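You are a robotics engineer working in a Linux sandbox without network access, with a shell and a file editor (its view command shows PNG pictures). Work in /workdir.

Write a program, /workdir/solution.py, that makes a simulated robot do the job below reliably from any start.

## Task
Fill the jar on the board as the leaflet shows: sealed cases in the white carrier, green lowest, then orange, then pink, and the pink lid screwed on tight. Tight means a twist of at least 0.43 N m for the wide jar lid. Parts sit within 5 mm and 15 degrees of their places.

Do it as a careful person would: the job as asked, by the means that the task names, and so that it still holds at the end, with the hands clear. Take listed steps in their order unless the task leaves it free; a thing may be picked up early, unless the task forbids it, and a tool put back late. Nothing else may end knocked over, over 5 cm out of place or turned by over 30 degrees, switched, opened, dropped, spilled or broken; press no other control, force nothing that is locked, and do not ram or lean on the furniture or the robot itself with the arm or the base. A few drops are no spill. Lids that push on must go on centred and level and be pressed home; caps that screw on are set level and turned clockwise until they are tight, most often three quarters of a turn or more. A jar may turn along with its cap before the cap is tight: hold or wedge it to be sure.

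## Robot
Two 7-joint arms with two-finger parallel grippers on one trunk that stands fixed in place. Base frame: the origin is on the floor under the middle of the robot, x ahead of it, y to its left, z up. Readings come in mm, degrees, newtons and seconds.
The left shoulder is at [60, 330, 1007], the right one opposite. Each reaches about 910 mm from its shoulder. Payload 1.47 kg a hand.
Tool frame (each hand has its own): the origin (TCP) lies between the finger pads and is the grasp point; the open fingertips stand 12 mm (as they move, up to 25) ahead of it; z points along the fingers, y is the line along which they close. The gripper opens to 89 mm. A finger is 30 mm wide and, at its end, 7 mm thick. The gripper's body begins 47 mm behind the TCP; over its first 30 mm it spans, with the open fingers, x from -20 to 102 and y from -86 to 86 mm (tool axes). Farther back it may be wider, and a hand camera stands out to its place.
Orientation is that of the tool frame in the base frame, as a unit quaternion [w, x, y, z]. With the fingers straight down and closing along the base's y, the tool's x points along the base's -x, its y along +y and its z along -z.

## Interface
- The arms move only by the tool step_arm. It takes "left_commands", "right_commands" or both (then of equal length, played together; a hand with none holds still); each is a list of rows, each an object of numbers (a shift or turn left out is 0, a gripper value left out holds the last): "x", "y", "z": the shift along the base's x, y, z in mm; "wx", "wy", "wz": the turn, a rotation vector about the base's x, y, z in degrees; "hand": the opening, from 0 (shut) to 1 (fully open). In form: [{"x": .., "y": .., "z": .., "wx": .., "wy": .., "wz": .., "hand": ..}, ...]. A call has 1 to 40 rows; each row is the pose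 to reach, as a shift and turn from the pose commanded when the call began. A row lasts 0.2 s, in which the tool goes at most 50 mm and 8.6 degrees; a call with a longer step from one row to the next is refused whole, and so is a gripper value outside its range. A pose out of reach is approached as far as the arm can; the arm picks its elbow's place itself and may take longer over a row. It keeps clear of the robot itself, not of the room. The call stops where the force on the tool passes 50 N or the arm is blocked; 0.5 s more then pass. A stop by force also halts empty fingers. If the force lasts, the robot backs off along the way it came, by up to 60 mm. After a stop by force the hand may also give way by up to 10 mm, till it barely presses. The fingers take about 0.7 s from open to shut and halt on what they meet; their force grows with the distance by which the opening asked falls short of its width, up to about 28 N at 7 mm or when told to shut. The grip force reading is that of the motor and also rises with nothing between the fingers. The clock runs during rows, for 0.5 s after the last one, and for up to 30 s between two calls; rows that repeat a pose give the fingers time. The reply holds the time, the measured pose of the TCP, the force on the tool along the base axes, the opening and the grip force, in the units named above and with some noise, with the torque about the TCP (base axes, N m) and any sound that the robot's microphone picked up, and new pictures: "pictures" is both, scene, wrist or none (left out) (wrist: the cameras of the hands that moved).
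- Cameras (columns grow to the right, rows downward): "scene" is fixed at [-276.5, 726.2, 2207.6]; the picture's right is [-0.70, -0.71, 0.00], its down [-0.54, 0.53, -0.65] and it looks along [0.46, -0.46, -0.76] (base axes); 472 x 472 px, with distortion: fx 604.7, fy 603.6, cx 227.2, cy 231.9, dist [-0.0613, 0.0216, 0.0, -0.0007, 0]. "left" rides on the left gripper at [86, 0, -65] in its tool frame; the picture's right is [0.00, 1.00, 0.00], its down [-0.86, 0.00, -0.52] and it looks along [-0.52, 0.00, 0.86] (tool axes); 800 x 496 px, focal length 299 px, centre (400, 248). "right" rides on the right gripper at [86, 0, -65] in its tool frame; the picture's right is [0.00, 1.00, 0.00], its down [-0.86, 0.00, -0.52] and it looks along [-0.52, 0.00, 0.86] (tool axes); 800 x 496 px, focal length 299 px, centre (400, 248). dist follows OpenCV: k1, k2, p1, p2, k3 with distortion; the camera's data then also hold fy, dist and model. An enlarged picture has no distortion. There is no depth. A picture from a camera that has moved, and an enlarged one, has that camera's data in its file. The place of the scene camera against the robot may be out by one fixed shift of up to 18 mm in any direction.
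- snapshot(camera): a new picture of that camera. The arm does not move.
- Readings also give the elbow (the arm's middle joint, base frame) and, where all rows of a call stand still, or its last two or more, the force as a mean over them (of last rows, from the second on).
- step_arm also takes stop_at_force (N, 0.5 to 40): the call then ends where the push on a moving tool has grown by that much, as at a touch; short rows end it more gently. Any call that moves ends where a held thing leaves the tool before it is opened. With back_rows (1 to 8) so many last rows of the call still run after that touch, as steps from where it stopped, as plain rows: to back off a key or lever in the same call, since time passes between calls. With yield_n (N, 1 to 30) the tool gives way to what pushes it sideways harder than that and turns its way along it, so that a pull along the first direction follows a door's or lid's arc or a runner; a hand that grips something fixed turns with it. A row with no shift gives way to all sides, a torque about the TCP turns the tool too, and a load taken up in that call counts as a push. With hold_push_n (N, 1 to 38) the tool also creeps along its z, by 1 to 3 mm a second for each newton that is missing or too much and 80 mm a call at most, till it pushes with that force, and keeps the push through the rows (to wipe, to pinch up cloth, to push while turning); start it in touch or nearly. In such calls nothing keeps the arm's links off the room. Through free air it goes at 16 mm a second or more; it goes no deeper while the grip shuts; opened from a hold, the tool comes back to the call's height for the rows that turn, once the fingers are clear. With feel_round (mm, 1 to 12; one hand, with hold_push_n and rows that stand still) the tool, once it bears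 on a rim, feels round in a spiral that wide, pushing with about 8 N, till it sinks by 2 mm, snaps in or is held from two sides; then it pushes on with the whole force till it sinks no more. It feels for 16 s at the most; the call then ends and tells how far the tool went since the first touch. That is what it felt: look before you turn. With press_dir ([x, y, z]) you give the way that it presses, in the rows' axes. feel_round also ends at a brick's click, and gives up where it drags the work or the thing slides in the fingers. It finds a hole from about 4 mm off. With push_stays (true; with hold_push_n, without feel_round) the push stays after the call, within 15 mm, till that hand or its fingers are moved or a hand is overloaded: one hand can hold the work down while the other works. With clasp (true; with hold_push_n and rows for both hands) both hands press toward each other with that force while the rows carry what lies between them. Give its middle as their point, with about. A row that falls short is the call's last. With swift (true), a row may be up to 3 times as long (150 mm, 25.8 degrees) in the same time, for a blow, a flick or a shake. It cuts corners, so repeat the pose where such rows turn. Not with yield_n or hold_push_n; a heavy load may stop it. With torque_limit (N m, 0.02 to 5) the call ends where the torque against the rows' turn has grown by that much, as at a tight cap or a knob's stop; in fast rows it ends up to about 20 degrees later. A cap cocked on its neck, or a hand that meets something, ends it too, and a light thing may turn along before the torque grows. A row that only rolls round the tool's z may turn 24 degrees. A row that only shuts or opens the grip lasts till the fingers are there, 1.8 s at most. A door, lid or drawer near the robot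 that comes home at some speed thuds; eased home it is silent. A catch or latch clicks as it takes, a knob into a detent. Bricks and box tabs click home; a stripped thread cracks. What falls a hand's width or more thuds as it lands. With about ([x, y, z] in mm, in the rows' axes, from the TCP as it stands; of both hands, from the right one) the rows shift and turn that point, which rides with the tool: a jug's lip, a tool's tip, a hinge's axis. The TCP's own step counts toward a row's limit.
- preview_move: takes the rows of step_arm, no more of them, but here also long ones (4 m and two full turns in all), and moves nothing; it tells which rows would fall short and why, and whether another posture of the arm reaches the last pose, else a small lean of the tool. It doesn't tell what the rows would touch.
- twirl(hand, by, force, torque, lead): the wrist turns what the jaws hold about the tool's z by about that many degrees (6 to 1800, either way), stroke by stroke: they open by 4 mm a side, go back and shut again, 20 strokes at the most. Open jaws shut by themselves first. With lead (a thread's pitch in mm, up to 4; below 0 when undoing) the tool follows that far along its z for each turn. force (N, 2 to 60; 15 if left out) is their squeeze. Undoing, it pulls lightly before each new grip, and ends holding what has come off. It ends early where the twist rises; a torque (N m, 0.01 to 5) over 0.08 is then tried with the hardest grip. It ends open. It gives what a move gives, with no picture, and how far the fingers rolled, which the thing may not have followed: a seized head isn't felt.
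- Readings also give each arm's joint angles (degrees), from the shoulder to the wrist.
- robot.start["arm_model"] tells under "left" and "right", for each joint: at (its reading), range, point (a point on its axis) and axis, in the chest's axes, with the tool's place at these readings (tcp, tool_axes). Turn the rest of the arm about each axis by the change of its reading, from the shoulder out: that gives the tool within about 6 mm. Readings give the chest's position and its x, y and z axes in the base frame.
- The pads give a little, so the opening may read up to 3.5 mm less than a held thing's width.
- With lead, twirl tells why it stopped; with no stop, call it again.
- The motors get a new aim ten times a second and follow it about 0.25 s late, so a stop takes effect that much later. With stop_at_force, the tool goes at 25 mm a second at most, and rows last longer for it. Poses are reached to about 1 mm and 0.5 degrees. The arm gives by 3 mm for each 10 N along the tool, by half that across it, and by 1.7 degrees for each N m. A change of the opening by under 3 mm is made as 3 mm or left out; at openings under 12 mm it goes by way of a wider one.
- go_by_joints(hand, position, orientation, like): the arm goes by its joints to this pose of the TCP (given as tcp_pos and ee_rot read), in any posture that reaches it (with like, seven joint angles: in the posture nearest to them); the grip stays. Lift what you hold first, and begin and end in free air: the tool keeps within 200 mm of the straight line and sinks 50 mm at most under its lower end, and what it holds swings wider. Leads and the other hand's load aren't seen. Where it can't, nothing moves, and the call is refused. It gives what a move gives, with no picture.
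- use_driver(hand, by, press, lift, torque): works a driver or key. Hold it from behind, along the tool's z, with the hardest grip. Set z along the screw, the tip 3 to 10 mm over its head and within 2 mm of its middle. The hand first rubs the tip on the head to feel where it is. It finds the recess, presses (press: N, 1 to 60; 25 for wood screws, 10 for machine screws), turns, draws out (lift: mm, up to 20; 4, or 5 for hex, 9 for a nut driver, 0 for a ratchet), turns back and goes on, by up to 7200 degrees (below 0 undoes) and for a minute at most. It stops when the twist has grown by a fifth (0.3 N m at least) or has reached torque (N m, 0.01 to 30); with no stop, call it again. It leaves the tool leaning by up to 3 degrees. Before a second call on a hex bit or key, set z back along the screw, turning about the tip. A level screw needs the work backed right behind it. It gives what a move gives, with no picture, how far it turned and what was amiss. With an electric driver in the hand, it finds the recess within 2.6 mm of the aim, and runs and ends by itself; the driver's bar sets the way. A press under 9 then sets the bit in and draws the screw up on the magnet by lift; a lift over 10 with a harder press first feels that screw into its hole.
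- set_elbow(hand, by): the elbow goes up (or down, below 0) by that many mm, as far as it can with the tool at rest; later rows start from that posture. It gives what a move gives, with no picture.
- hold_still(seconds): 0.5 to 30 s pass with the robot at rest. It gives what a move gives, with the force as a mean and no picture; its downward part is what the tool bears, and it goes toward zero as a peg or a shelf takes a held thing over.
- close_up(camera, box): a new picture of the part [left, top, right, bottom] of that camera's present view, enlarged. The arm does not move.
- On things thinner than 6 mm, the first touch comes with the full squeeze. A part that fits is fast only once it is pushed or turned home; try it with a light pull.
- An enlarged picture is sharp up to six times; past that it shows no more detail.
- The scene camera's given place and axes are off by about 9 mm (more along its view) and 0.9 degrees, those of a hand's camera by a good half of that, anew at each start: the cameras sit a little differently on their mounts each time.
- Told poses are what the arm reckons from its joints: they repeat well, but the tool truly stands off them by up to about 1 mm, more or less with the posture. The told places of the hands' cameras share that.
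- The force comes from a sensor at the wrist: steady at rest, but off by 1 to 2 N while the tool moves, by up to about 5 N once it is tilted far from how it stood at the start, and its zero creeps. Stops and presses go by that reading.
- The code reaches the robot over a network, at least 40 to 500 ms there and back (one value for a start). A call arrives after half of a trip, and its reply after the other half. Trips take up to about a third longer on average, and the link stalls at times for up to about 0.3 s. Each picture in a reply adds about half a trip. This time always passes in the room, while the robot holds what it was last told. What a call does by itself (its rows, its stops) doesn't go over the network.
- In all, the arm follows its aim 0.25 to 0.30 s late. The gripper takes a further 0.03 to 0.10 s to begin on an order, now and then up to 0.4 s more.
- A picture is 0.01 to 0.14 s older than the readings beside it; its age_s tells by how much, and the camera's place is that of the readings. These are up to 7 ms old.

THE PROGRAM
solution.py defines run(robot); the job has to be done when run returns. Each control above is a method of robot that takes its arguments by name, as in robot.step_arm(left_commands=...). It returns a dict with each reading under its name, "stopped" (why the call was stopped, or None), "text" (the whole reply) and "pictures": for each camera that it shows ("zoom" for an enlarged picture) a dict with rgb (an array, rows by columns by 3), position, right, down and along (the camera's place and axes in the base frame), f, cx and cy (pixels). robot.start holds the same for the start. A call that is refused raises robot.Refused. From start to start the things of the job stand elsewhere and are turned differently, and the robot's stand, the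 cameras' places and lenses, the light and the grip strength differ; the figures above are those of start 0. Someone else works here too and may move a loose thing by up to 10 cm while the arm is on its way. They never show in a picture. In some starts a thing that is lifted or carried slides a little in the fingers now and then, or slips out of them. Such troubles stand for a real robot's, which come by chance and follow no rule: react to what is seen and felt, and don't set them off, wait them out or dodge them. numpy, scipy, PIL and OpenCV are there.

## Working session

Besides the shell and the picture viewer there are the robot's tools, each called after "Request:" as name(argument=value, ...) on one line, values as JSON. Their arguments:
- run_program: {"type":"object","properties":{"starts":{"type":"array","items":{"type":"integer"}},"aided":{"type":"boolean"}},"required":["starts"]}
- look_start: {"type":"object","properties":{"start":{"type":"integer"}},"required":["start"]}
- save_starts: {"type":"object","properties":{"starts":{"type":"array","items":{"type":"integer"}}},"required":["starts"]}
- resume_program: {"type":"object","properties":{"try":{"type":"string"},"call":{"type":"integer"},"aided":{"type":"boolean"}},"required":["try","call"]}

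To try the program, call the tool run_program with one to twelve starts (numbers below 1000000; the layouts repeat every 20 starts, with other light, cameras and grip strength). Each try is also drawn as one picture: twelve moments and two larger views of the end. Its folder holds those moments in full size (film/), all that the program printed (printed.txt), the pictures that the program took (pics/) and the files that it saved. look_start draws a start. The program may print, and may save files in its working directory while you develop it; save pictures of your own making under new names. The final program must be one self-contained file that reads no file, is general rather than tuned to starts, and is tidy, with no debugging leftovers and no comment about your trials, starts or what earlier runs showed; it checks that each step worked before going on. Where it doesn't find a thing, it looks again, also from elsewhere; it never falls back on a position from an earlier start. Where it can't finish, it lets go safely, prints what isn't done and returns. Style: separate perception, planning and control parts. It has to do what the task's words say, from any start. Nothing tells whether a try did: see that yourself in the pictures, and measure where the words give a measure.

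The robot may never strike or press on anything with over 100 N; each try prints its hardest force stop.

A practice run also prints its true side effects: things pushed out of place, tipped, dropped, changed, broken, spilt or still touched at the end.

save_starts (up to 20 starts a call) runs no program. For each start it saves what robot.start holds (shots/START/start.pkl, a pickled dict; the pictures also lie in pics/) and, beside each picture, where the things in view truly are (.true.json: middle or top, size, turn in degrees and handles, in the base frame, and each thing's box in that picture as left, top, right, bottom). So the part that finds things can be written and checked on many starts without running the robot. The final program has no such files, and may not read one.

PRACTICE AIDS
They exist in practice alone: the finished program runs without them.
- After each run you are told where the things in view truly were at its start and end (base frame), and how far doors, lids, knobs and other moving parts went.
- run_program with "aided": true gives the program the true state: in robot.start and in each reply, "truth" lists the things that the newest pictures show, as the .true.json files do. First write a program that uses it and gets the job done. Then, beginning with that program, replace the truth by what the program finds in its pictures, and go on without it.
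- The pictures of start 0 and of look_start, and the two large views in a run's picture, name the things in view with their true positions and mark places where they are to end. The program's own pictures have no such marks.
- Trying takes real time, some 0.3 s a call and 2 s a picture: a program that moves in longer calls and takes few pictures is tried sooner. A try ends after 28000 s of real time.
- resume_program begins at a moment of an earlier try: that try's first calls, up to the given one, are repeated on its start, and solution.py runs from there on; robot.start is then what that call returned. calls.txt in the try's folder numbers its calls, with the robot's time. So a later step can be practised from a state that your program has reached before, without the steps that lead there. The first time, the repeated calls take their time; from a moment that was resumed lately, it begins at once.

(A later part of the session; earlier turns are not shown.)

```bash
cd /workdir; cat src/j_control.py; cat dev/debug.py
```

```text
# =====================================================================================
# Control
# =====================================================================================


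class Trouble(Exception):
    """A step did not go as planned; the message says how."""


class Blocked(Trouble):
    """An arm did not get to where it was sent."""


class Arm:
    """One arm with its gripper, its camera and what it holds."""

    ROW_KEYS = ("x", "y", "z", "wx", "wy", "wz")

    def __init__(self, robot, name):
        self.robot, self.name = robot, name
        lens = robot.start["pictures"][name]
        self.lens = lens["f"], np.array([lens["cx"], lens["cy"]]), np.array(lens["rgb"].shape[1::-1])
        self.mount, self.finger_pictures = NOMINAL_MOUNT, []
        self.board_chroma = (0.25, -0.32)
        self.held = self.grip = None  # the thing in the fingers, and the tool's pose in its frame
        self.read(robot.start)
        self.aim = self.pose  # the pose last commanded, from which rows count

    def read(self, reply):
        w, x, y, z = reply[self.name + "_ee_rot"]
        self.pose = Pose(reply[self.name + "_tcp_pos"], Rotation.from_quat([x, y, z, w]).as_matrix())
        self.joints = np.array(reply[self.name + "_joint angles"], float)
        self.opening = float(reply[self.name + "_opening"])

    def command(self, control, goal, **arguments):
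        """Make one call that should end at the goal; returns its reply."""
        try:
            reply = getattr(self.robot, control)(**arguments)
        except self.robot.Refused as refusal:
            raise Blocked(f"the {self.name} arm refused a move: {refusal}") from None
        self.read(reply)
        self.aim = goal if goal and not reply["stopped"] and self.pose.near(goal, 3, 2) else self.pose
        if self.held:
            self.held.pose = self.pose * self.grip.inverse()
            if self.opening < self.held.part.width - 6:
                lost, self.held = self.held, None
                raise Trouble(f"the {lost.name} slipped out of the fingers")
        return reply

    def arrive(self, goal):
        if not self.pose.near(goal, 5, 3):
            raise Blocked(f"the {self.name} arm was stopped short of its goal")

    def swing(self, goal, joints):
        """Go by the joints through free air."""
        x, y, z, w = Rotation.from_matrix(goal.R).as_quat().tolist()
        self.command("go_by_joints", goal, hand=self.name, position=goal.p.tolist(), orientation=[w, x, y, z],
                     like=joints.tolist())
        self.arrive(goal)

    def rows(self, poses, stride):
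        rows, here = [], self.aim
        for pose in poses:
            step = here.step_to(pose)
            count = int(max(np.linalg.norm(step[:3]) / stride, np.linalg.norm(step[3:]) / 6.0)) + 1
            rows += [dict(zip(self.ROW_KEYS, self.aim.step_to(at).tolist())) for at in here.way_to(pose, count)]
            here = pose
        return {self.name + "_commands": rows}

    def glide(self, *poses):
        """Go straight from pose to pose."""
        goal = poses[-1]
        reply = self.command("step_arm", goal, **self.rows(poses, 28.0))
        if not reply["stopped"] and self.aim is not goal and self.pose.near(goal, 20, 8):
            self.command("step_arm", goal, **self.rows([goal], 28.0))
        self.arrive(goal)

    def feel(self, goal, force):
        """Go slowly toward a goal till something pushes back; returns how far short of it that was."""
        self.command("step_arm", goal, stop_at_force=force, **self.rows([goal], 5.0))
        return float(np.linalg.norm(self.pose.p - goal.p))

    def rub(self, goal, force):
        """Keep pressing along the fingers while going to a goal."""
        rows = self.rows([self.aim] * 5 + self.aim.way_to(goal, 8) + [goal], 5.0)
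        self.command("step_arm", None, hold_push_n=force, **rows)

    def screw(self, angle, torque, lead):
        """Turn what is between the fingers clockwise; returns the twist at which it stopped, or zero."""
        reply = self.command("twirl", None, hand=self.name, by=angle, force=20, torque=torque,
                             lead=float(np.copysign(lead, angle)))
        why = reply["stopped"] or ""
        reached = re.search(r"([\d.]+) N m", why)
        return torque if "torque asked" in why else float(reached[1]) if reached else 0.0

    def set_opening(self, opening):
        if abs(opening - self.opening) > 2:
            self.command("step_arm", self.aim, **{self.name + "_commands": [{"hand": opening / FULL_OPENING}]})

    def seize(self, thing, grip):
        self.set_opening(max(thing.part.width - 11, 0))
        if abs(self.opening - thing.part.width) > 3:
            self.set_opening(thing.part.opening)
            raise Trouble(f"the fingers did not close on the {thing.name}")
        self.held, self.grip = thing, grip

    def release(self, opening):
        thing, self.held = self.held, None
        self.set_opening(opening)
        return thing

    def view(self, picture):
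        told = Pose(picture["position"], Rotation.from_matrix(np.c_[picture["right"], picture["down"],
                                                                     picture["along"]]).as_matrix())
        self.pose = told * NOMINAL_MOUNT.inverse()
        screens = [(solid, self.pose) for solid in finger_solids(self.opening)]
        return View(picture, self.pose * self.mount, screens, self.board_chroma)

    def look(self):
        """The camera's whole view. With the fingers wide open, it also tells where the camera sits."""
        picture = self.robot.snapshot(camera=self.name)["pictures"][self.name]
        if self.opening > FULL_OPENING - 1.5 and len(self.finger_pictures) < 3:
            fit = measure_mount(self.finger_pictures + [picture])
            if fit.support > 0.6:
                self.mount = fit.pose
                self.finger_pictures.append(picture)
        return self.view(picture)

    def look_at(self, point, radius):
        """An enlarged view of a ball about a point."""
        focal, centre, size = self.lens
        q = (self.pose * self.mount).local(point)
        half = size / size[1] * np.clip(radius * focal * np.linalg.norm(q) / q[2] ** 2, size[1] / 12, size[1] / 2)
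        middle = np.clip(centre + focal * q[:2] / q[2], half, size - half)
        reply = self.robot.close_up(camera=self.name, box=np.r_[middle - half, middle + half].tolist())
        return self.view(reply["pictures"]["zoom"])


# ---------------- development layer (not part of the final program) ----------------
import pickle as _pk, time as _time, os as _os, traceback as _tb
np.set_printoptions(suppress=True, precision=1, linewidth=200)
_LOG=[None]; _N=[0]; _T=[0.0]; _JOB=[None]
def _log(*a):
    if _LOG[0] is None: _LOG[0]=open('log.txt','w')
    print('[%3d %5.1f]'%(_N[0],_T[0]),*a,file=_LOG[0],flush=True)
def _ps(p): return '%s yaw %.1f tilt %.1f'%(p.p,p.yaw,p.tilt)
def _strip(r):
    r=dict(r)
    if r.get('pictures'): r['pictures']={k:{a:(b if a!='rgb' else cv2.imencode('.png',b)[1]) for a,b in p.items()} for k,p in r['pictures'].items()}
    return r
class _Proxy:
    def __init__(s,robot,start):
        s._r=robot; s.start=start; s.Refused=robot.Refused; s._f=open('replies.pkl','wb'); _pk.dump(('start',{},_strip(start)),s._f)
    def __getattr__(s,name):
        fn=getattr(s._r,name)
        def call(**kw):
            _N[0]+=1
            try: r=fn(**kw)
            except s.Refused as e:
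                _log('REFUSED',name,e); _pk.dump((name,kw,str(e)),s._f); s._f.flush(); raise
            _T[0]=r.get('time_s',_T[0]) or _T[0]
            _pk.dump((name,kw,_strip(r)),s._f); s._f.flush()
            return r
        return call
_cmd=Arm.command
def _command(self,control,goal,**kw):
    class R:
        Refused=self.robot.Refused
    box={}; rob=self.robot
    def f(**k): box['r']=getattr(rob,control)(**k); return box['r']
    r_=R(); setattr(r_,control,f); self.robot=r_
    try: return _cmd(self,control,goal,**kw)
    finally:
        self.robot=rob
        if 'r' in box:
            r=box['r']; n=self.name; t=r['text']
            extra=[l for l in t[t.index('chest axes'):].split('\n')[1:] if not l.startswith(('head pan','stopped in'))] if 'chest axes' in t else []
            e=goal.step_to(self.pose) if goal else np.zeros(6)
            _log(n[0],control[:4],'touch' if 'stop_at_force' in kw else '',self.pose.p,'err',e,'open',self.opening,'F',r[n+'_ft_force'],'T',r[n+'_ft_torque'],'j7 %.0f'%self.joints[6],(r['stopped'] or '')[:70],' '.join(extra).strip() if control!='twirl' else t[t.index('fingers rolled'):].replace('\n','; '))
Arm.command=_command
_view=Arm.view
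def _v(self,picture):
    before=self.pose; v=_view(self,picture); _log('   view',self.name[0],'f %.0f'%v.f,'pose drift',before.step_to(self.pose)); return v
Arm.view=_v
_fit=Model.fit; _depth=[0]
def _f(self,views,pose,freedom,*a):
    fit=_fit(self,views,pose,freedom,*a)
    if not _depth[0]: _log('   fit',[k for k,m in MODELS.items() if m.bodies is self.bodies],'sup %.2f'%fit.support,_ps(fit.pose),'moved',pose.step_to(fit.pose))
    return fit
Model.fit=_f
_spot=Scene.spot
def _s(self,view,kind,within):
    _depth[0]+=1
    try: fits=_spot(self,view,kind,within)
    finally: _depth[0]-=1
    for f in fits:
        if f.support>0: _log('   spot',kind,'sup %.2f'%f.support,_ps(f.pose),'rested',self.rested(Thing(kind,f.pose),view.camera.p).p,'seal %.2f'%sealed(view,kind,f.pose) if kind in LAYERS else '')
    return fits
Scene.spot=_s
_rb=Scene.read_bays
def _rbw(self,view,carrier,layer):
    _depth[0]+=1
    try: _rb(self,view,carrier,layer)
    finally: _depth[0]-=1
    vv=view.behind(carrier.solids).within(carrier.pose)
    _log('   BAYS',layer,'cover',' '.join('%.2f'%cover(vv,LAYERS[layer],case_seat(layer,b)) for b in BAYS),'|',' | '.join('%d: %.1f° %.1f %.1f z%.1f t%.1f s%.2f'%(b,(d:=case_seat(l,b).inverse()*f.pose).yaw,*d.p,d.tilt,f.support) for (l,b),f in self.packed.items() if l==layer))
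Scene.read_bays=_rbw
_gj=Job.look_into_jar
def _gjw(self):
    _gj(self); s=self.scene
    if s.carrier and not s.lid: _log('   CARRIER',_ps(s.carrier_seat(s.carrier.pose).inverse()*s.carrier.pose),'off' if s.off_centre() else '')
Job.look_into_jar=_gjw
def _wrapfit(name):
    fn=globals()[name]
    def g(*a,**k):
        _depth[0]+=1
        try: fit=fn(*a,**k)
        finally: _depth[0]-=1
        _log('  ',name,'sup %.2f'%fit.support,_ps(fit.pose if name!='measure_mount' else NOMINAL_MOUNT.inverse()*fit.pose)); return fit
    globals()[name]=g
for _n in('fit_jar','find_board','measure_mount','find_lid_on_jar','find_carrier_in_jar'): _wrapfit(_n)
def _wrapplan(name):
    fn=getattr(Planner,name)
    def g(self,*a):
        t=_time.time(); m=fn(self,*a)
        _log('   plan',name,'%.1fs'%(_time.time()-t),m and (m.arm,m.thing.kind,_ps(m.thing.pose),'grip',BAY_GRIPS.index(m.grip) if m.grip in BAY_GRIPS else 'slant %.0f'%slant(m.grip),'bay',m.bay,'goal',_ps(m.goal)))
        return m
    setattr(Planner,name,g)
for _n in('case_move','knob_move','unpacking'): _wrapplan(_n)
_print=print
def print(*a,**k):
    if 'file' not in k: _log('PRINT',*a); a=('[%d]'%_N[0],)+a
    _print(*a,**k)
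def _dumpable(o):
    if isinstance(o,Pose): return ('Pose',o.p,o.R)
    if isinstance(o,Fit): return ('Fit',o.support,_dumpable(o.pose))
    if isinstance(o,Thing): return ('Thing',o.kind,_dumpable(o.pose))
    if isinstance(o,list): return [_dumpable(x) for x in o]
    if isinstance(o,dict): return {k:_dumpable(x) for k,x in o.items()}
    return o
def _undump(o):
    if isinstance(o,tuple) and len(o)==3 and isinstance(o[0],str) and o[0]=='Pose': return Pose(o[1],o[2])
    if isinstance(o,tuple) and len(o)==3 and isinstance(o[0],str) and o[0]=='Thing': return Thing(o[1],_undump(o[2]))
    if isinstance(o,tuple) and len(o)==3 and isinstance(o[0],str) and o[0]=='Fit': return Fit(_undump(o[2]),o[1])
    if isinstance(o,list): return [_undump(x) for x in o]
    if isinstance(o,dict): return {k:_undump(x) for k,x in o.items()}
    return o
def _checkpoint(job):
    if job.scene.board is None: return
    st=dict(scene=_dumpable(vars(job.scene)),arm=job.arm.name,flags={k:getattr(job,k) for k in('layer','surveyed','tight','troubled')},start=_strip(job.arm.robot.start),
            arms={n:_dumpable({k:(v if k!='finger_pictures' else [0,0,0]) for k,v in vars(a).items() if k!='robot'}) for n,a in job.arms.items()})
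    _os.makedirs('ck',exist_ok=True); _pk.dump(st,open('ck/%d.pkl'%_N[0],'wb'))
def _unstrip(r):
    r=dict(r)
    if r.get('pictures'): r['pictures']={k:{a:(b if a!='rgb' else cv2.imdecode(b,-1)) for a,b in p.items()} for k,p in r['pictures'].items()}
    return r
def _restore(robot,path):
    st=_pk.load(open(path,'rb')); px=_Proxy(robot,_unstrip(st['start'])); job=Job(px)
    vars(job.scene).update(_undump(st['scene'])); vars(job).update(st['flags'])
    for n,a in st['arms'].items(): vars(job.arms[n]).update(_undump(a))
    job.arm=job.arms[st['arm']]; _N[0]=int(_os.path.basename(path)[:-4])
    return job
def _wrapstep(name):
    fn=getattr(Job,name)
    def g(self,*a,**k):
        _checkpoint(self); _log('=====',name,*[x for x in a if isinstance(x,(int,str))])
        try: return fn(self,*a,**k)
        except (ValueError,cv2.error): _log(_tb.format_exc()); raise
    g.__name__=name; setattr(Job,name,g)
for _n in list(TRIES)+['leave']: _wrapstep(_n)
_run=run
def run(robot):
    t0=_time.time()
    try:
        if 'RESUME' in globals(): RESUME(robot)
        else: _run(_Proxy(robot,robot.start))
    except Exception:
        _log(_tb.format_exc()); _print(_tb.format_exc()[-600:])
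    _print('calls',_N[0],'robot s',_T[0],'real s %.0f'%(_time.time()-t0))
```

```bash
cd /workdir; cat src/k_job.py
```

```text
# =====================================================================================
# The job
# =====================================================================================

# Places for the left hand, mirrored for the right: to look for the board, and to wait.
FIRST_LOOKOUTS = [(330, 170, 1100), (450, 170, 1130), (400, 280, 1080)]
PARKING = (280, 390, 1280)
# Places over the board to look from: arm, x and y in the board's frame, turn of the hand against the arm.
LOOKOUTS = [("left", (-50, 130), 25), ("right", (-50, -130), 25), ("right", (-90, -250), 90),
            ("left", (-90, 250), 90), ("left", (-20, 60), 160), ("right", (-60, -60), 160)]
# How often each step may be taken while one layer is packed.
TRIES = {"survey": 3, "recover": 20, "place_carrier": 8, "pack_case": 18, "lift_carrier": 3, "set_right": 6,
         "centre_carrier": 2, "close_jar": 6}


class Job:
    def __init__(self, robot):
        start = robot.start
        chest = Pose(start["chest position"], np.transpose(start["chest axes"]))
        self.chains = {name: Chain(start["arm_model"][name], chest) for name in SIDES}
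        self.arms = {name: Arm(robot, name) for name in SIDES}
        self.arm = self.arms["right"]  # the one at work; the other is parked
        self.scene = Scene()
        self.planner = Planner(self.scene, self.chains)
        self.layer = 0  # the one that is being packed
        self.surveyed = self.tight = self.troubled = False

    # ---- Getting about ---------------------------------------------------------------

    def travel(self, arm, goal):
        points = hand_wires(round(arm.opening))
        if arm.held:
            points = np.r_[points, arm.grip.local(arm.held.part.wires)]
        route = goal and self.planner.route(arm.name, arm.joints, goal, points)
        if not route:
            raise Trouble(f"the {arm.name} arm has no free way")
        for pose, joints in route:
            arm.swing(pose, joints)

    def downward(self, arm, place, swivel, pitch=0.0):
        """The tool pointing down at a place, swivelled outward from the line of its arm."""
        yaw = bearing(place - self.chains[arm.name].shoulder) + SIDES[arm.name] * swivel
        return Pose(place, turn([0, 0, yaw]) @ DOWN @ turn([0, pitch, 0]))

    def park(self, arm):
        goal = self.downward(arm, np.multiply(PARKING, [1, SIDES[arm.name], 1]), 60)
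        if not arm.aim.near(goal, 10, 10):
            self.travel(arm, goal)

    def send(self, name, goal, opening):
        """Put an arm to work at or near a pose in free air, with the other one parked."""
        for arm in self.arms.values():
            if arm.name != name:
                self.park(arm)
        self.arm = self.arms[name]
        if goal is None or not self.arm.aim.near(goal, 30, 25):
            self.travel(self.arm, goal)
        self.arm.set_opening(opening)

    def hover_for(self, move):
        """Send the arm of a move over its thing; returns that pose."""
        if move is None:
            raise Trouble("no way was found to reach the jar")
        hover = self.planner.hover(move.arm, move.thing.part, move.grip, move.thing.pose)
        self.send(move.arm, hover, move.thing.part.opening)
        return hover

    def arm_order(self):
        return sorted(SIDES, key=lambda name: name != self.arm.name)

    def rise(self):
        """Go straight up to the height of travel."""
        arm = self.arm
        clear = arm.aim.backed(STAND_OFF)
        top = self.planner.raised(arm.name, clear, overhang(arm.held.part, arm.grip) if arm.held else 0.0)
        top = top or clear.at_height(self.scene.board.p[2] + HOVER)
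        if clear.p[2] < top.p[2]:
            arm.glide(clear, top)
        elif arm.aim.p[2] < top.p[2] - 5:
            arm.glide(clear)

    # ---- Looking ---------------------------------------------------------------------

    def find_board(self):
        for place in FIRST_LOOKOUTS:
            for arm in sorted(self.arms.values(), key=lambda arm: abs(arm.pose.p[1])):
                goal = self.downward(arm, np.multiply(place, [1, SIDES[arm.name], 1]), 30)
                arm.swing(goal, self.chains[arm.name].solve(goal))
                arm.set_opening(FULL_OPENING)
            fit = find_board([arm.look() for arm in self.arms.values()])
            if fit.support > 0.25:
                return fit.pose
        raise Trouble("the board with the jar was not found")

    def look_out(self, name, place, swivel):
        goal = self.downward(self.arms[name], self.scene.board.apply([*place, 250]), swivel, 12)
        self.send(name, self.chains[name].leaned_in(goal, goal.p, 24), FULL_OPENING)
        view = self.arm.look()
        view.board_chroma = self.arm.board_chroma = board_chroma(view, self.scene.board)
        return view

    def survey(self):
        """Find the board, then the jar closely from two sides, and all that lies about."""
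        self.scene.board = self.find_board()
        wide, close = [], []
        for lookout in LOOKOUTS[:2]:
            wide.append(self.look_out(*lookout))
            close.append(self.arm.look_at(self.scene.board.apply(45 * UP), 95))
        fit = fit_jar(close, fit_jar(wide, self.scene.board, (5, 5, 5, 0, 0, 1)).pose)
        if fit.support < 0.25:
            raise Trouble("the jar was not seen clearly")
        self.scene.board = fit.pose
        for view in wide:
            self.scene.update(view)
        self.surveyed = True

    def search(self, kind):
        """The loose things of a kind; where none is known, they are looked for from place after place."""
        for lookout in LOOKOUTS:
            if not self.scene.lying(kind):
                self.scene.update(self.look_out(*lookout))
                self.scene.margin = 150.0
        if not self.scene.lying(kind):
            raise Trouble(f"no {Thing(kind, None).name} was found")
        return sorted(self.scene.lying(kind), key=lambda thing: np.linalg.norm(thing.pose.p - self.arm.pose.p))

    def gauge_grip(self, view):
        """See how the thing sits in the fingers."""
        arm = self.arm
        fit = self.scene.model(arm.held.kind).fit([view.within(arm.pose)], arm.grip.inverse(), (3, 0.7, 3, 2, 6, 2),
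                                                  (4, 2.5, 1.8, 1.2, 0.8))
        if fit.support < SURE:
            raise Trouble(f"the {arm.held.name} is not seen where it should be in the fingers")
        arm.grip, arm.held.pose = fit.pose.inverse(), arm.pose * fit.pose

    def gauge_jar(self, view):
        fit = fit_jar([view], self.scene.board, (3, 3, 1, 0, 0, 1))
        if fit.support < 0.25:
            raise Trouble("the jar is not seen where it was")
        self.scene.board = fit.pose

    def gauge_carrier(self, view, carrier):
        fit = self.scene.model("carrier").fit([view], carrier.pose, (2.5, 2.5, 0.7, 0, 0, 4), (4, 2.5, 1.8, 1.2, 0.8))
        if fit.support < 0.35:
            self.scene.forget(carrier)
            raise Trouble("the carrier is not seen where it was")
        carrier.pose = fit.pose

    def gauge_lid(self):
        """See how the lid sits on the jar; returns its pose in the board's frame."""
        board = self.scene.board
        fit = find_lid_on_jar(self.arm.look_at(board.apply(JAR_HEIGHT * UP), 80).within(board))
        if fit.support < 0.3:
            raise Trouble("the lid is not seen on the jar")
        self.scene.lid = Thing("lid", board * fit.pose)
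        return fit.pose

    def inspect(self, carrier):
        """See, from over it, how the carrier stands and how its topmost cases lie."""
        view = self.arm.look_at(carrier.middle, 66)
        self.gauge_carrier(view, carrier)
        self.scene.read_bays(view, carrier, self.layer)

    def look_into_jar(self):
        scene = self.scene
        self.hover_for(next(self.planner.holds(Thing("carrier", scene.board * CARRIER_SEATS[0]), self.arm_order()), None))
        view = self.arm.look_at(scene.board.apply(60 * UP), 85)
        scene.read_jar(view, self.layer)
        if scene.carrier and not scene.lid:
            self.gauge_jar(view.behind(scene.carrier.solids))

    # ---- Taking and leaving ----------------------------------------------------------

    def approach(self, kind, plan):
        """Hover over a thing of this kind that was just seen to be there; returns the move planned for it."""
        things, confirmed = self.search(kind), False
        for _ in range(4):
            move = plan(things)
            if move is None:
                for thing in things:
                    self.scene.forget(thing)
                raise Trouble(f"no way was found to take the {things[0].name}")
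            hover = self.hover_for(move)
            if confirmed:
                return move, hover
            self.scene.forget(move.thing)
            self.scene.update(self.arm.look(), within=260)
            confirmed = any(np.linalg.norm(seen.pose.p - move.thing.pose.p) < 30 for seen in self.scene.lying(kind))
            if confirmed and kind in LAYERS:
                self.scene.update(self.arm.look_at(self.search(kind)[0].middle, 42), kinds=[kind])
            things = self.search(kind)[:1]
        raise Trouble(f"the {things[0].name} is not seen in the same place twice")

    def close_in(self, move):
        """Go from just before a thing till it is between the fingers."""
        tool = move.thing.pose * move.grip
        self.arm.glide(tool.backed(STAND_OFF - 12))
        if self.arm.feel(tool, 6) > 2.5:
            raise Blocked(f"the fingers met something on their way to the {move.thing.name}")

    def take(self, kind, plan):
        """Pick up a loose thing of this kind; returns the move planned for it."""
        move, hover = self.approach(kind, plan)
        arm, thing, way = self.arm, move.thing, [hover]
        try:
            for _ in range(3):
                arm.glide(*way, (thing.pose * move.grip).backed(STAND_OFF))
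                view = arm.look_at(thing.middle, thing.part.radius + 8)
                fit = self.scene.model(kind).fit([view], thing.pose, (3, 3, 3, 6, 6, 5))
                if fit.support < SURE:
                    raise Trouble(f"the {thing.name} is no longer where it was seen")
                believed, thing.pose, way = thing.pose, fit.pose.levelled() if fit.pose.tilt < 3.5 else fit.pose, []
                if not self.planner.has_room(thing, thing.pose * move.grip, 0.5):
                    raise Trouble(f"the {thing.name} lies otherwise than it seemed")
                if thing.pose.near(believed, 3.5, 6):
                    break
            self.close_in(move)
            arm.seize(thing, move.grip)
        except Blocked:
            self.planner.failed.append((arm.name, thing.pose * move.grip))
            raise
        finally:
            self.scene.forget(thing)
        arm.glide(arm.aim.backed(STAND_OFF), hover)
        return move

    def bring(self, goal):
        """Carry the held thing till it hovers over a pose."""
        hover = self.planner.hover(self.arm.name, self.arm.held.part, self.arm.grip, goal)
        self.travel(self.arm, hover)
        return hover

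    def bring_to_jar(self, goal):
        """Carry the held carrier or lid to just over the jar's mouth; returns the goal as seen from there."""
        arm, seat = self.arm, self.scene.board.inverse() * goal
        self.bring(goal)
        view = arm.look_at(self.scene.board.apply(90 * UP), 100)
        self.gauge_grip(view)
        self.gauge_jar(view.behind(arm.held.solids))
        arm.glide(self.planner.over_mouth(arm.name, arm.held.part, arm.grip, self.scene.board * seat))
        return self.scene.board * seat

    def lay_down(self, rest):
        """Leave the held thing on the board, where it will rest in this pose."""
        arm = self.arm
        hover, tool = self.bring(rest), rest * arm.grip
        arm.glide(tool.backed(STAND_OFF), tool.shifted(10 * UP))
        arm.feel(tool.shifted(-1.5 * UP), 4)
        self.scene.loose.insert(0, arm.release(arm.held.part.opening))
        arm.glide(arm.aim.backed(STAND_OFF), hover)

    def get_clear(self):
        """End with an empty hand, clear of everything."""
        arm = self.arm
        self.rise()
        if arm.held:
            rest = next(self.planner.rests(arm.name, arm.held, arm.grip, [np.eye(3)], 12), None)
            if rest is None:
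                raise Trouble(f"there is no room to put the {arm.held.name} down")
            self.lay_down(rest)

    # ---- The carrier -----------------------------------------------------------------

    def place_carrier(self):
        seats = [self.scene.board * seat for seat in CARRIER_SEATS]
        move = self.take("carrier", lambda things: self.planner.knob_move(things[0], seats, self.arm_order()))
        self.stand_carrier(self.bring_to_jar(move.goal))

    def stand_carrier(self, seat):
        """Lower the held carrier onto the jar's floor and leave it there."""
        arm = self.arm
        if arm.feel((seat * arm.grip).shifted(-1.5 * UP), 4) > 6:
            raise Trouble("the carrier did not go down into the jar")
        self.scene.carrier = arm.release(CARRIER.opening)
        self.rise()
        self.look_into_jar()

    def seize_carrier(self, move):
        """Take hold of the carrier in the jar."""
        self.hover_for(move)
        self.gauge_carrier(self.arm.look_at(move.thing.middle, 66), move.thing)
        self.arm.glide((move.thing.pose * move.grip).backed(STAND_OFF))
        self.close_in(move)
        self.arm.seize(move.thing, move.grip)
        self.scene.carrier = None

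    def centre_carrier(self):
        self.seize_carrier(next(self.planner.holds(self.scene.carrier, self.arm_order()), None))
        arm, seat = self.arm, self.scene.carrier_seat(self.arm.held.pose)
        arm.glide(arm.aim.shifted(4 * UP), (seat * arm.grip).shifted(4 * UP))
        self.stand_carrier(seat)

    def lift_carrier(self):
        move = self.planner.unpacking(self.crooked(SEATED), self.arm_order())
        self.seize_carrier(move)
        self.rise()
        self.lay_down(move.goal)

    # ---- The cases -------------------------------------------------------------------

    def crooked(self, limits):
        return [place for place in self.scene.crooked(limits) if place[0] == self.layer]

    def pack_case(self):
        """Put one case into a bay, or else lay it so that it can go in next."""
        scene, planner = self.scene, self.planner
        self.layer, colour = next((layer, colour) for layer, colour in enumerate(LAYERS) if scene.missing(colour))
        move = self.take(colour, lambda cases: planner.case_move(cases, self.layer, self.arm_order()))
        if move.bay is None:
            self.lay_down(move.goal)
            return
        arm, hover = self.arm, self.bring(move.goal)
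        view = arm.look_at(scene.carrier.pose.apply(55 * UP), 66)
        self.gauge_grip(view)
        if not planner.suits_bay(arm.grip):
            raise Trouble(f"the {colour} case has shifted in the fingers")
        self.gauge_carrier(view.behind(arm.held.solids), scene.carrier)
        seat = scene.seat(self.layer, move.bay)
        mouth = planner.over_mouth(arm.name, CASE, arm.grip, seat)
        arm.glide(mouth)
        if arm.feel(planner.in_bay(arm.grip, seat), 4) > 5:
            raise Trouble(f"the {colour} case did not go down its bay")
        arm.release(CASE_WIDTH + 4.5)
        arm.glide(mouth, hover)
        self.inspect(scene.carrier)
        if (self.layer, move.bay) not in scene.packed:
            raise Trouble(f"the {colour} case is not seen in its bay")
        if scene.full():
            self.look_into_jar()

    def set_right(self):
        """Turn and slide crooked cases onto their seats with the fingertips; the carrier stands on the board."""
        carrier = self.search("carrier")[0]
        self.hover_for(next(self.planner.holds(carrier, self.arm_order()), None))
        self.inspect(carrier)
        for place in ((self.layer, bay) for bay in BAYS):
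            plan = place in self.crooked(SET_RIGHT) and self.planner.pressing(carrier, carrier.pose, place,
                                                                              self.arm_order())
            if plan:
                self.press(*plan)
                self.inspect(carrier)

    def press(self, name, hover, start, end):
        self.send(name, hover, PRESS_OPENING)
        arm = self.arm
        arm.glide(hover, start.backed(8))
        if arm.feel(start.backed(-3), 3) > 6:
            raise Trouble("the fingers met something on their way to a crooked case")
        arm.rub(end.at_height(arm.aim.p[2]), 5)
        arm.glide(end.backed(STAND_OFF), hover)
        arm.set_opening(CASE.opening)

    # ---- The lid ---------------------------------------------------------------------

    def place_lid(self):
        """Set the lid on the jar's neck; returns the grip, in which the open fingers stay."""
        seats = [self.scene.board * Pose.level(LID_LOOSE * UP, yaw) for yaw in range(0, 360, 30)]
        move = self.take("lid", lambda things: self.planner.knob_move(things[0], seats, self.arm_order()))
        seat = self.bring_to_jar(move.goal)
        if abs(self.arm.feel((seat * self.arm.grip).shifted(-8 * UP), 5) - 8) > 4:
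            raise Trouble("the lid did not go onto the jar's neck")
        self.scene.lid = self.arm.release(LID.opening)
        return self.arm.grip

    def reach_for_lid(self):
        """Bring the open fingers to the knob of the lid on the jar; returns the grip."""
        move = next(self.planner.holds(self.scene.lid, self.arm_order()), None)
        self.hover_for(move)
        self.arm.glide((move.thing.pose * move.grip).backed(STAND_OFF))
        self.close_in(move)
        return move.grip

    def close_jar(self):
        """Screw the lid on; if it sits askew or does not run down its thread, take it off again."""
        grip = self.reach_for_lid() if self.scene.lid else self.place_lid()
        arm, before = self.arm, self.gauge_lid()
        if before.near(Pose(LID_LOOSE * UP), 6.5, 3):
            twist = arm.screw(540, 1.3 * LID_TIGHT, LID_PITCH)
            arm.set_opening(LID.opening)
            after = self.gauge_lid()
            if after.tilt < 1.5 and after.p[2] < max(before.p[2] - 1.5, LID_HOME + 1.5):
                self.tight = twist > 1.05 * LID_TIGHT
                self.rise()
                return
        arm.screw(-400, 1.0, LID_PITCH)
        if arm.opening < LID.width + 3:
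            arm.seize(self.scene.lid, grip)
            self.scene.lid = None
        raise Trouble("the lid did not sit right on the jar")

    # ---- The whole -------------------------------------------------------------------

    def recover(self):
        self.get_clear()
        self.look_into_jar()

    def agenda(self):
        """The steps that the state of the work calls for. Only the last of them can't be done without."""
        scene = self.scene
        if not self.surveyed:
            return [self.survey]
        if self.troubled:
            return [self.recover]
        if scene.lid:
            return [] if self.tight else [self.close_jar]
        if not scene.carrier:
            return [self.set_right, self.place_carrier] if self.crooked(SET_RIGHT) else [self.place_carrier]
        steps = [self.lift_carrier] if not scene.missing(LAYERS[self.layer]) and self.crooked(SEATED) else []
        if not scene.full():
            return steps + [self.pack_case]
        return steps + ([self.centre_carrier, self.close_jar] if scene.off_centre() else [self.close_jar])

    def attempt(self, step):
        try:
            step()
            self.troubled = False
        except (Trouble, ValueError, cv2.error) as trouble:  # the latter two where a picture gives too little to go on
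            print(f"Trouble: {trouble}.")
            self.troubled = True

    def work(self):
        tried = collections.Counter()
        while steps := [step for step in self.agenda() if tried[step.__name__, self.layer] < TRIES[step.__name__]]:
            tried[steps[0].__name__, self.layer] += 1
            self.attempt(steps[0])

    def leave(self):
        if self.surveyed:
            self.get_clear()
            self.park(self.arm)

    def left_undone(self):
        scene = self.scene
        left = [] if scene.carrier else ["the carrier is not in the jar"]
        left += [f"{scene.missing(colour)} {colour} case(s) not packed" for colour in LAYERS if scene.missing(colour)]
        left += [f"a {LAYERS[layer]} case is not seen to sit in its place" for layer, _ in scene.crooked(ALLOWED)]
        return left if self.tight else left + ["the lid is not screwed on tight"]


def run(robot):
    job = Job(robot)
    job.work()
    job.attempt(job.leave)
    left = job.left_undone()
    print(f"Not done: {'; '.join(left)}." if left else "Done: the jar is filled and its lid is tight.")
```

```bash
cd /workdir; cat /tmp/jb.py; cat dev/data.py; cat dev/see.py; ls runs | tail -50 | tr '\n' ' '; nproc; free -g
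```

```text
exec(open('/workdir/dev/data.py').read())
import re
J={300:(637,10),301:(587,-40),302:(437,-40),303:(487,60),304:(487,10),305:(437,60),306:(487,10),307:(487,60),308:(437,10),309:(437,-40)}
C={300:(636,8),301:(587,-42),302:(437,-42),304:(488,7),305:(438,58),306:(485,11),307:(487,58),308:(438,10)}
def part(which):
    def f(view,pose):
        eye = unit(pose.local(view.camera.p)[:2])
        outer = circle(JAR_MOUTH + 2, JAR_HEIGHT, 90, away_from("white"))
        inner = circle(JAR_MOUTH, JAR_HEIGHT, 90, -away_from("white"))
        rim = outer[outer.outward[:, :2] @ eye < -0.1] + inner[inner.outward[:, :2] @ eye > 0.7]
        if which=='rim': return rim[view.sees(pose.apply(rim.points))]
        return Model(JAR_MODEL.bodies[:1] if which=='foot' else JAR_MODEL.bodies[1:]).outline(view,pose)
    return f
ims=[]
for s in J:
    d='/workdir/runs/020_start%d'%s; V,b=run_views(d); V={n:v for n,c,v in V}
    log=open(d+'/log.txt').read()
    T=Pose([*J[s],761])
    calls=[int(n) for n in re.findall(r'\[ *(\d+) [ \d.]+\]    CARRIER',log)]
    for n in [9,12]+calls:
        if n not in V: n=max(k for k in V if k<=n)
        v=V[n]; out=''
        if n>12:
            c=find_carrier_in_jar(v.within(b),CARRIER_MODEL); cp=b*c.pose; v=v.behind(Thing('carrier',cp).solids)
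        for w in('rim','foot','chocks'):
            f=fit_outline([v],part(w),T,(3,3,0,0,0,0.5),[3,2,1.2,0.8],faint=0.03,tolerance=0.5); out+=' %s %5.1f %5.1f s%.2f'%(w,*(f.pose.p-T.p)[:2],f.support)
        f=fit_jar([v],T,(3,3,1,0,0,1)); out+=' all %5.1f %5.1f %5.1f'%tuple(f.pose.p-T.p)
        if n==calls[-1] and s in C: out+='  carrier err %5.1f %5.1f %5.1f'%tuple(cp.p-[*C[s],765])
        print(s,'%3d'%n,v.arm[0],'cam %4.0f'%bearing(v.camera.p-T.p),out)
exec(open('/workdir/dev/see.py').read().split("if __name__")[0])
def run_views(d):
    """[(call, kind, view)] with the run's own calibration, and the board."""
    R=replies(d); cks=sorted(glob.glob(d+'/ck/*.pkl'),key=lambda f:int(os.path.basename(f)[:-4]))
    if R[0][2].get('time_s',0)>0 or len(cks)<2: return [],None
    st=load(cks[1]); f=d+'/mounts.pkl'
    if not os.path.exists(f):
        M={}
        for h in SIDES:
            ps=[picture(R,n) for n,(c,kw,r) in enumerate(R[:13]) if c=='snapshot' and kw['camera']==h]
            m=measure_mount(ps).pose; M[h]=(m.p,m.R)
        pickle.dump(M,open(f,'wb'))
    M=load(f); out=[]; op={}
    for n,(c,kw,r) in enumerate(R):
        if not isinstance(r,dict): continue
        for h in SIDES:
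            if h+'_opening' in r: op[h]=r[h+'_opening']
        if c in('snapshot','close_up'):
            h=kw['camera']; p=picture(R,n); T=told(p)*NOMINAL_MOUNT.inverse()
            v=View(p,T*Pose(*M[h]),[(s,T) for s in finger_solids(op[h])],st['arms'][h]['board_chroma']); v.tool=T; v.opening=op[h]; v.arm=h
            out.append((n,c,v))
    return out,Pose(*st['scene']['board'][1:])
exec(open('/workdir/dev/lib.py').read())
def replies(d):
    out=[]
    with open(d+'/replies.pkl','rb') as f:
        while True:
            try: out.append(pickle.load(f))
            except EOFError: return out
def picture(R,n):
    p=dict(list(R[n][2]['pictures'].values())[0]); p['rgb']=cv2.imdecode(p['rgb'],-1); return p
def rundir(a): return a if '/' in a else sorted(glob.glob('/workdir/runs/*_start'+a))[-1]
if __name__=='__main__':
    ims=[]; cols=3; sc=0.66
    for a in sys.argv[1:]:
        if a[0]=='c': cols=int(a[1:]); continue
        if a[0]=='s': sc=float(a[1:]); continue
        d,ns=a.split(':'); R=replies(rundir(d))
        for n in ns.split(','):
            im=show_img(View(picture(R,int(n)),Pose())); ims.append(text(cv2.resize(im,None,fx=sc,fy=sc,interpolation=cv2.INTER_AREA),f'{d}:{n}'))
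    tile(ims,cols)
017_start104 017_start105 017_start106 017_start108 017_start109 018_start105 018_start106 018_start125 018_start126 018_start145 018_start146 019_start165 019_start166 019_start185 019_start186 019_start205 019_start206 019_start225 019_start226 019_start245 019_start246 020_start300 020_start301 020_start302 020_start303 020_start304 020_start305 020_start306 020_start307 020_start308 020_start309 021_start321 021_start322 021_start324 021_start325 021_start326 021_start329 021_start341 021_start344 022_start361 022_start364 022_start365 022_start366 022_start381 022_start386 023_start384 023_start385 023_start404 023_start405 023_start425 2
               total        used        free      shared  buff/cache   available
Mem:               3           0           3           0           0           3
Swap:              0           0           0
```

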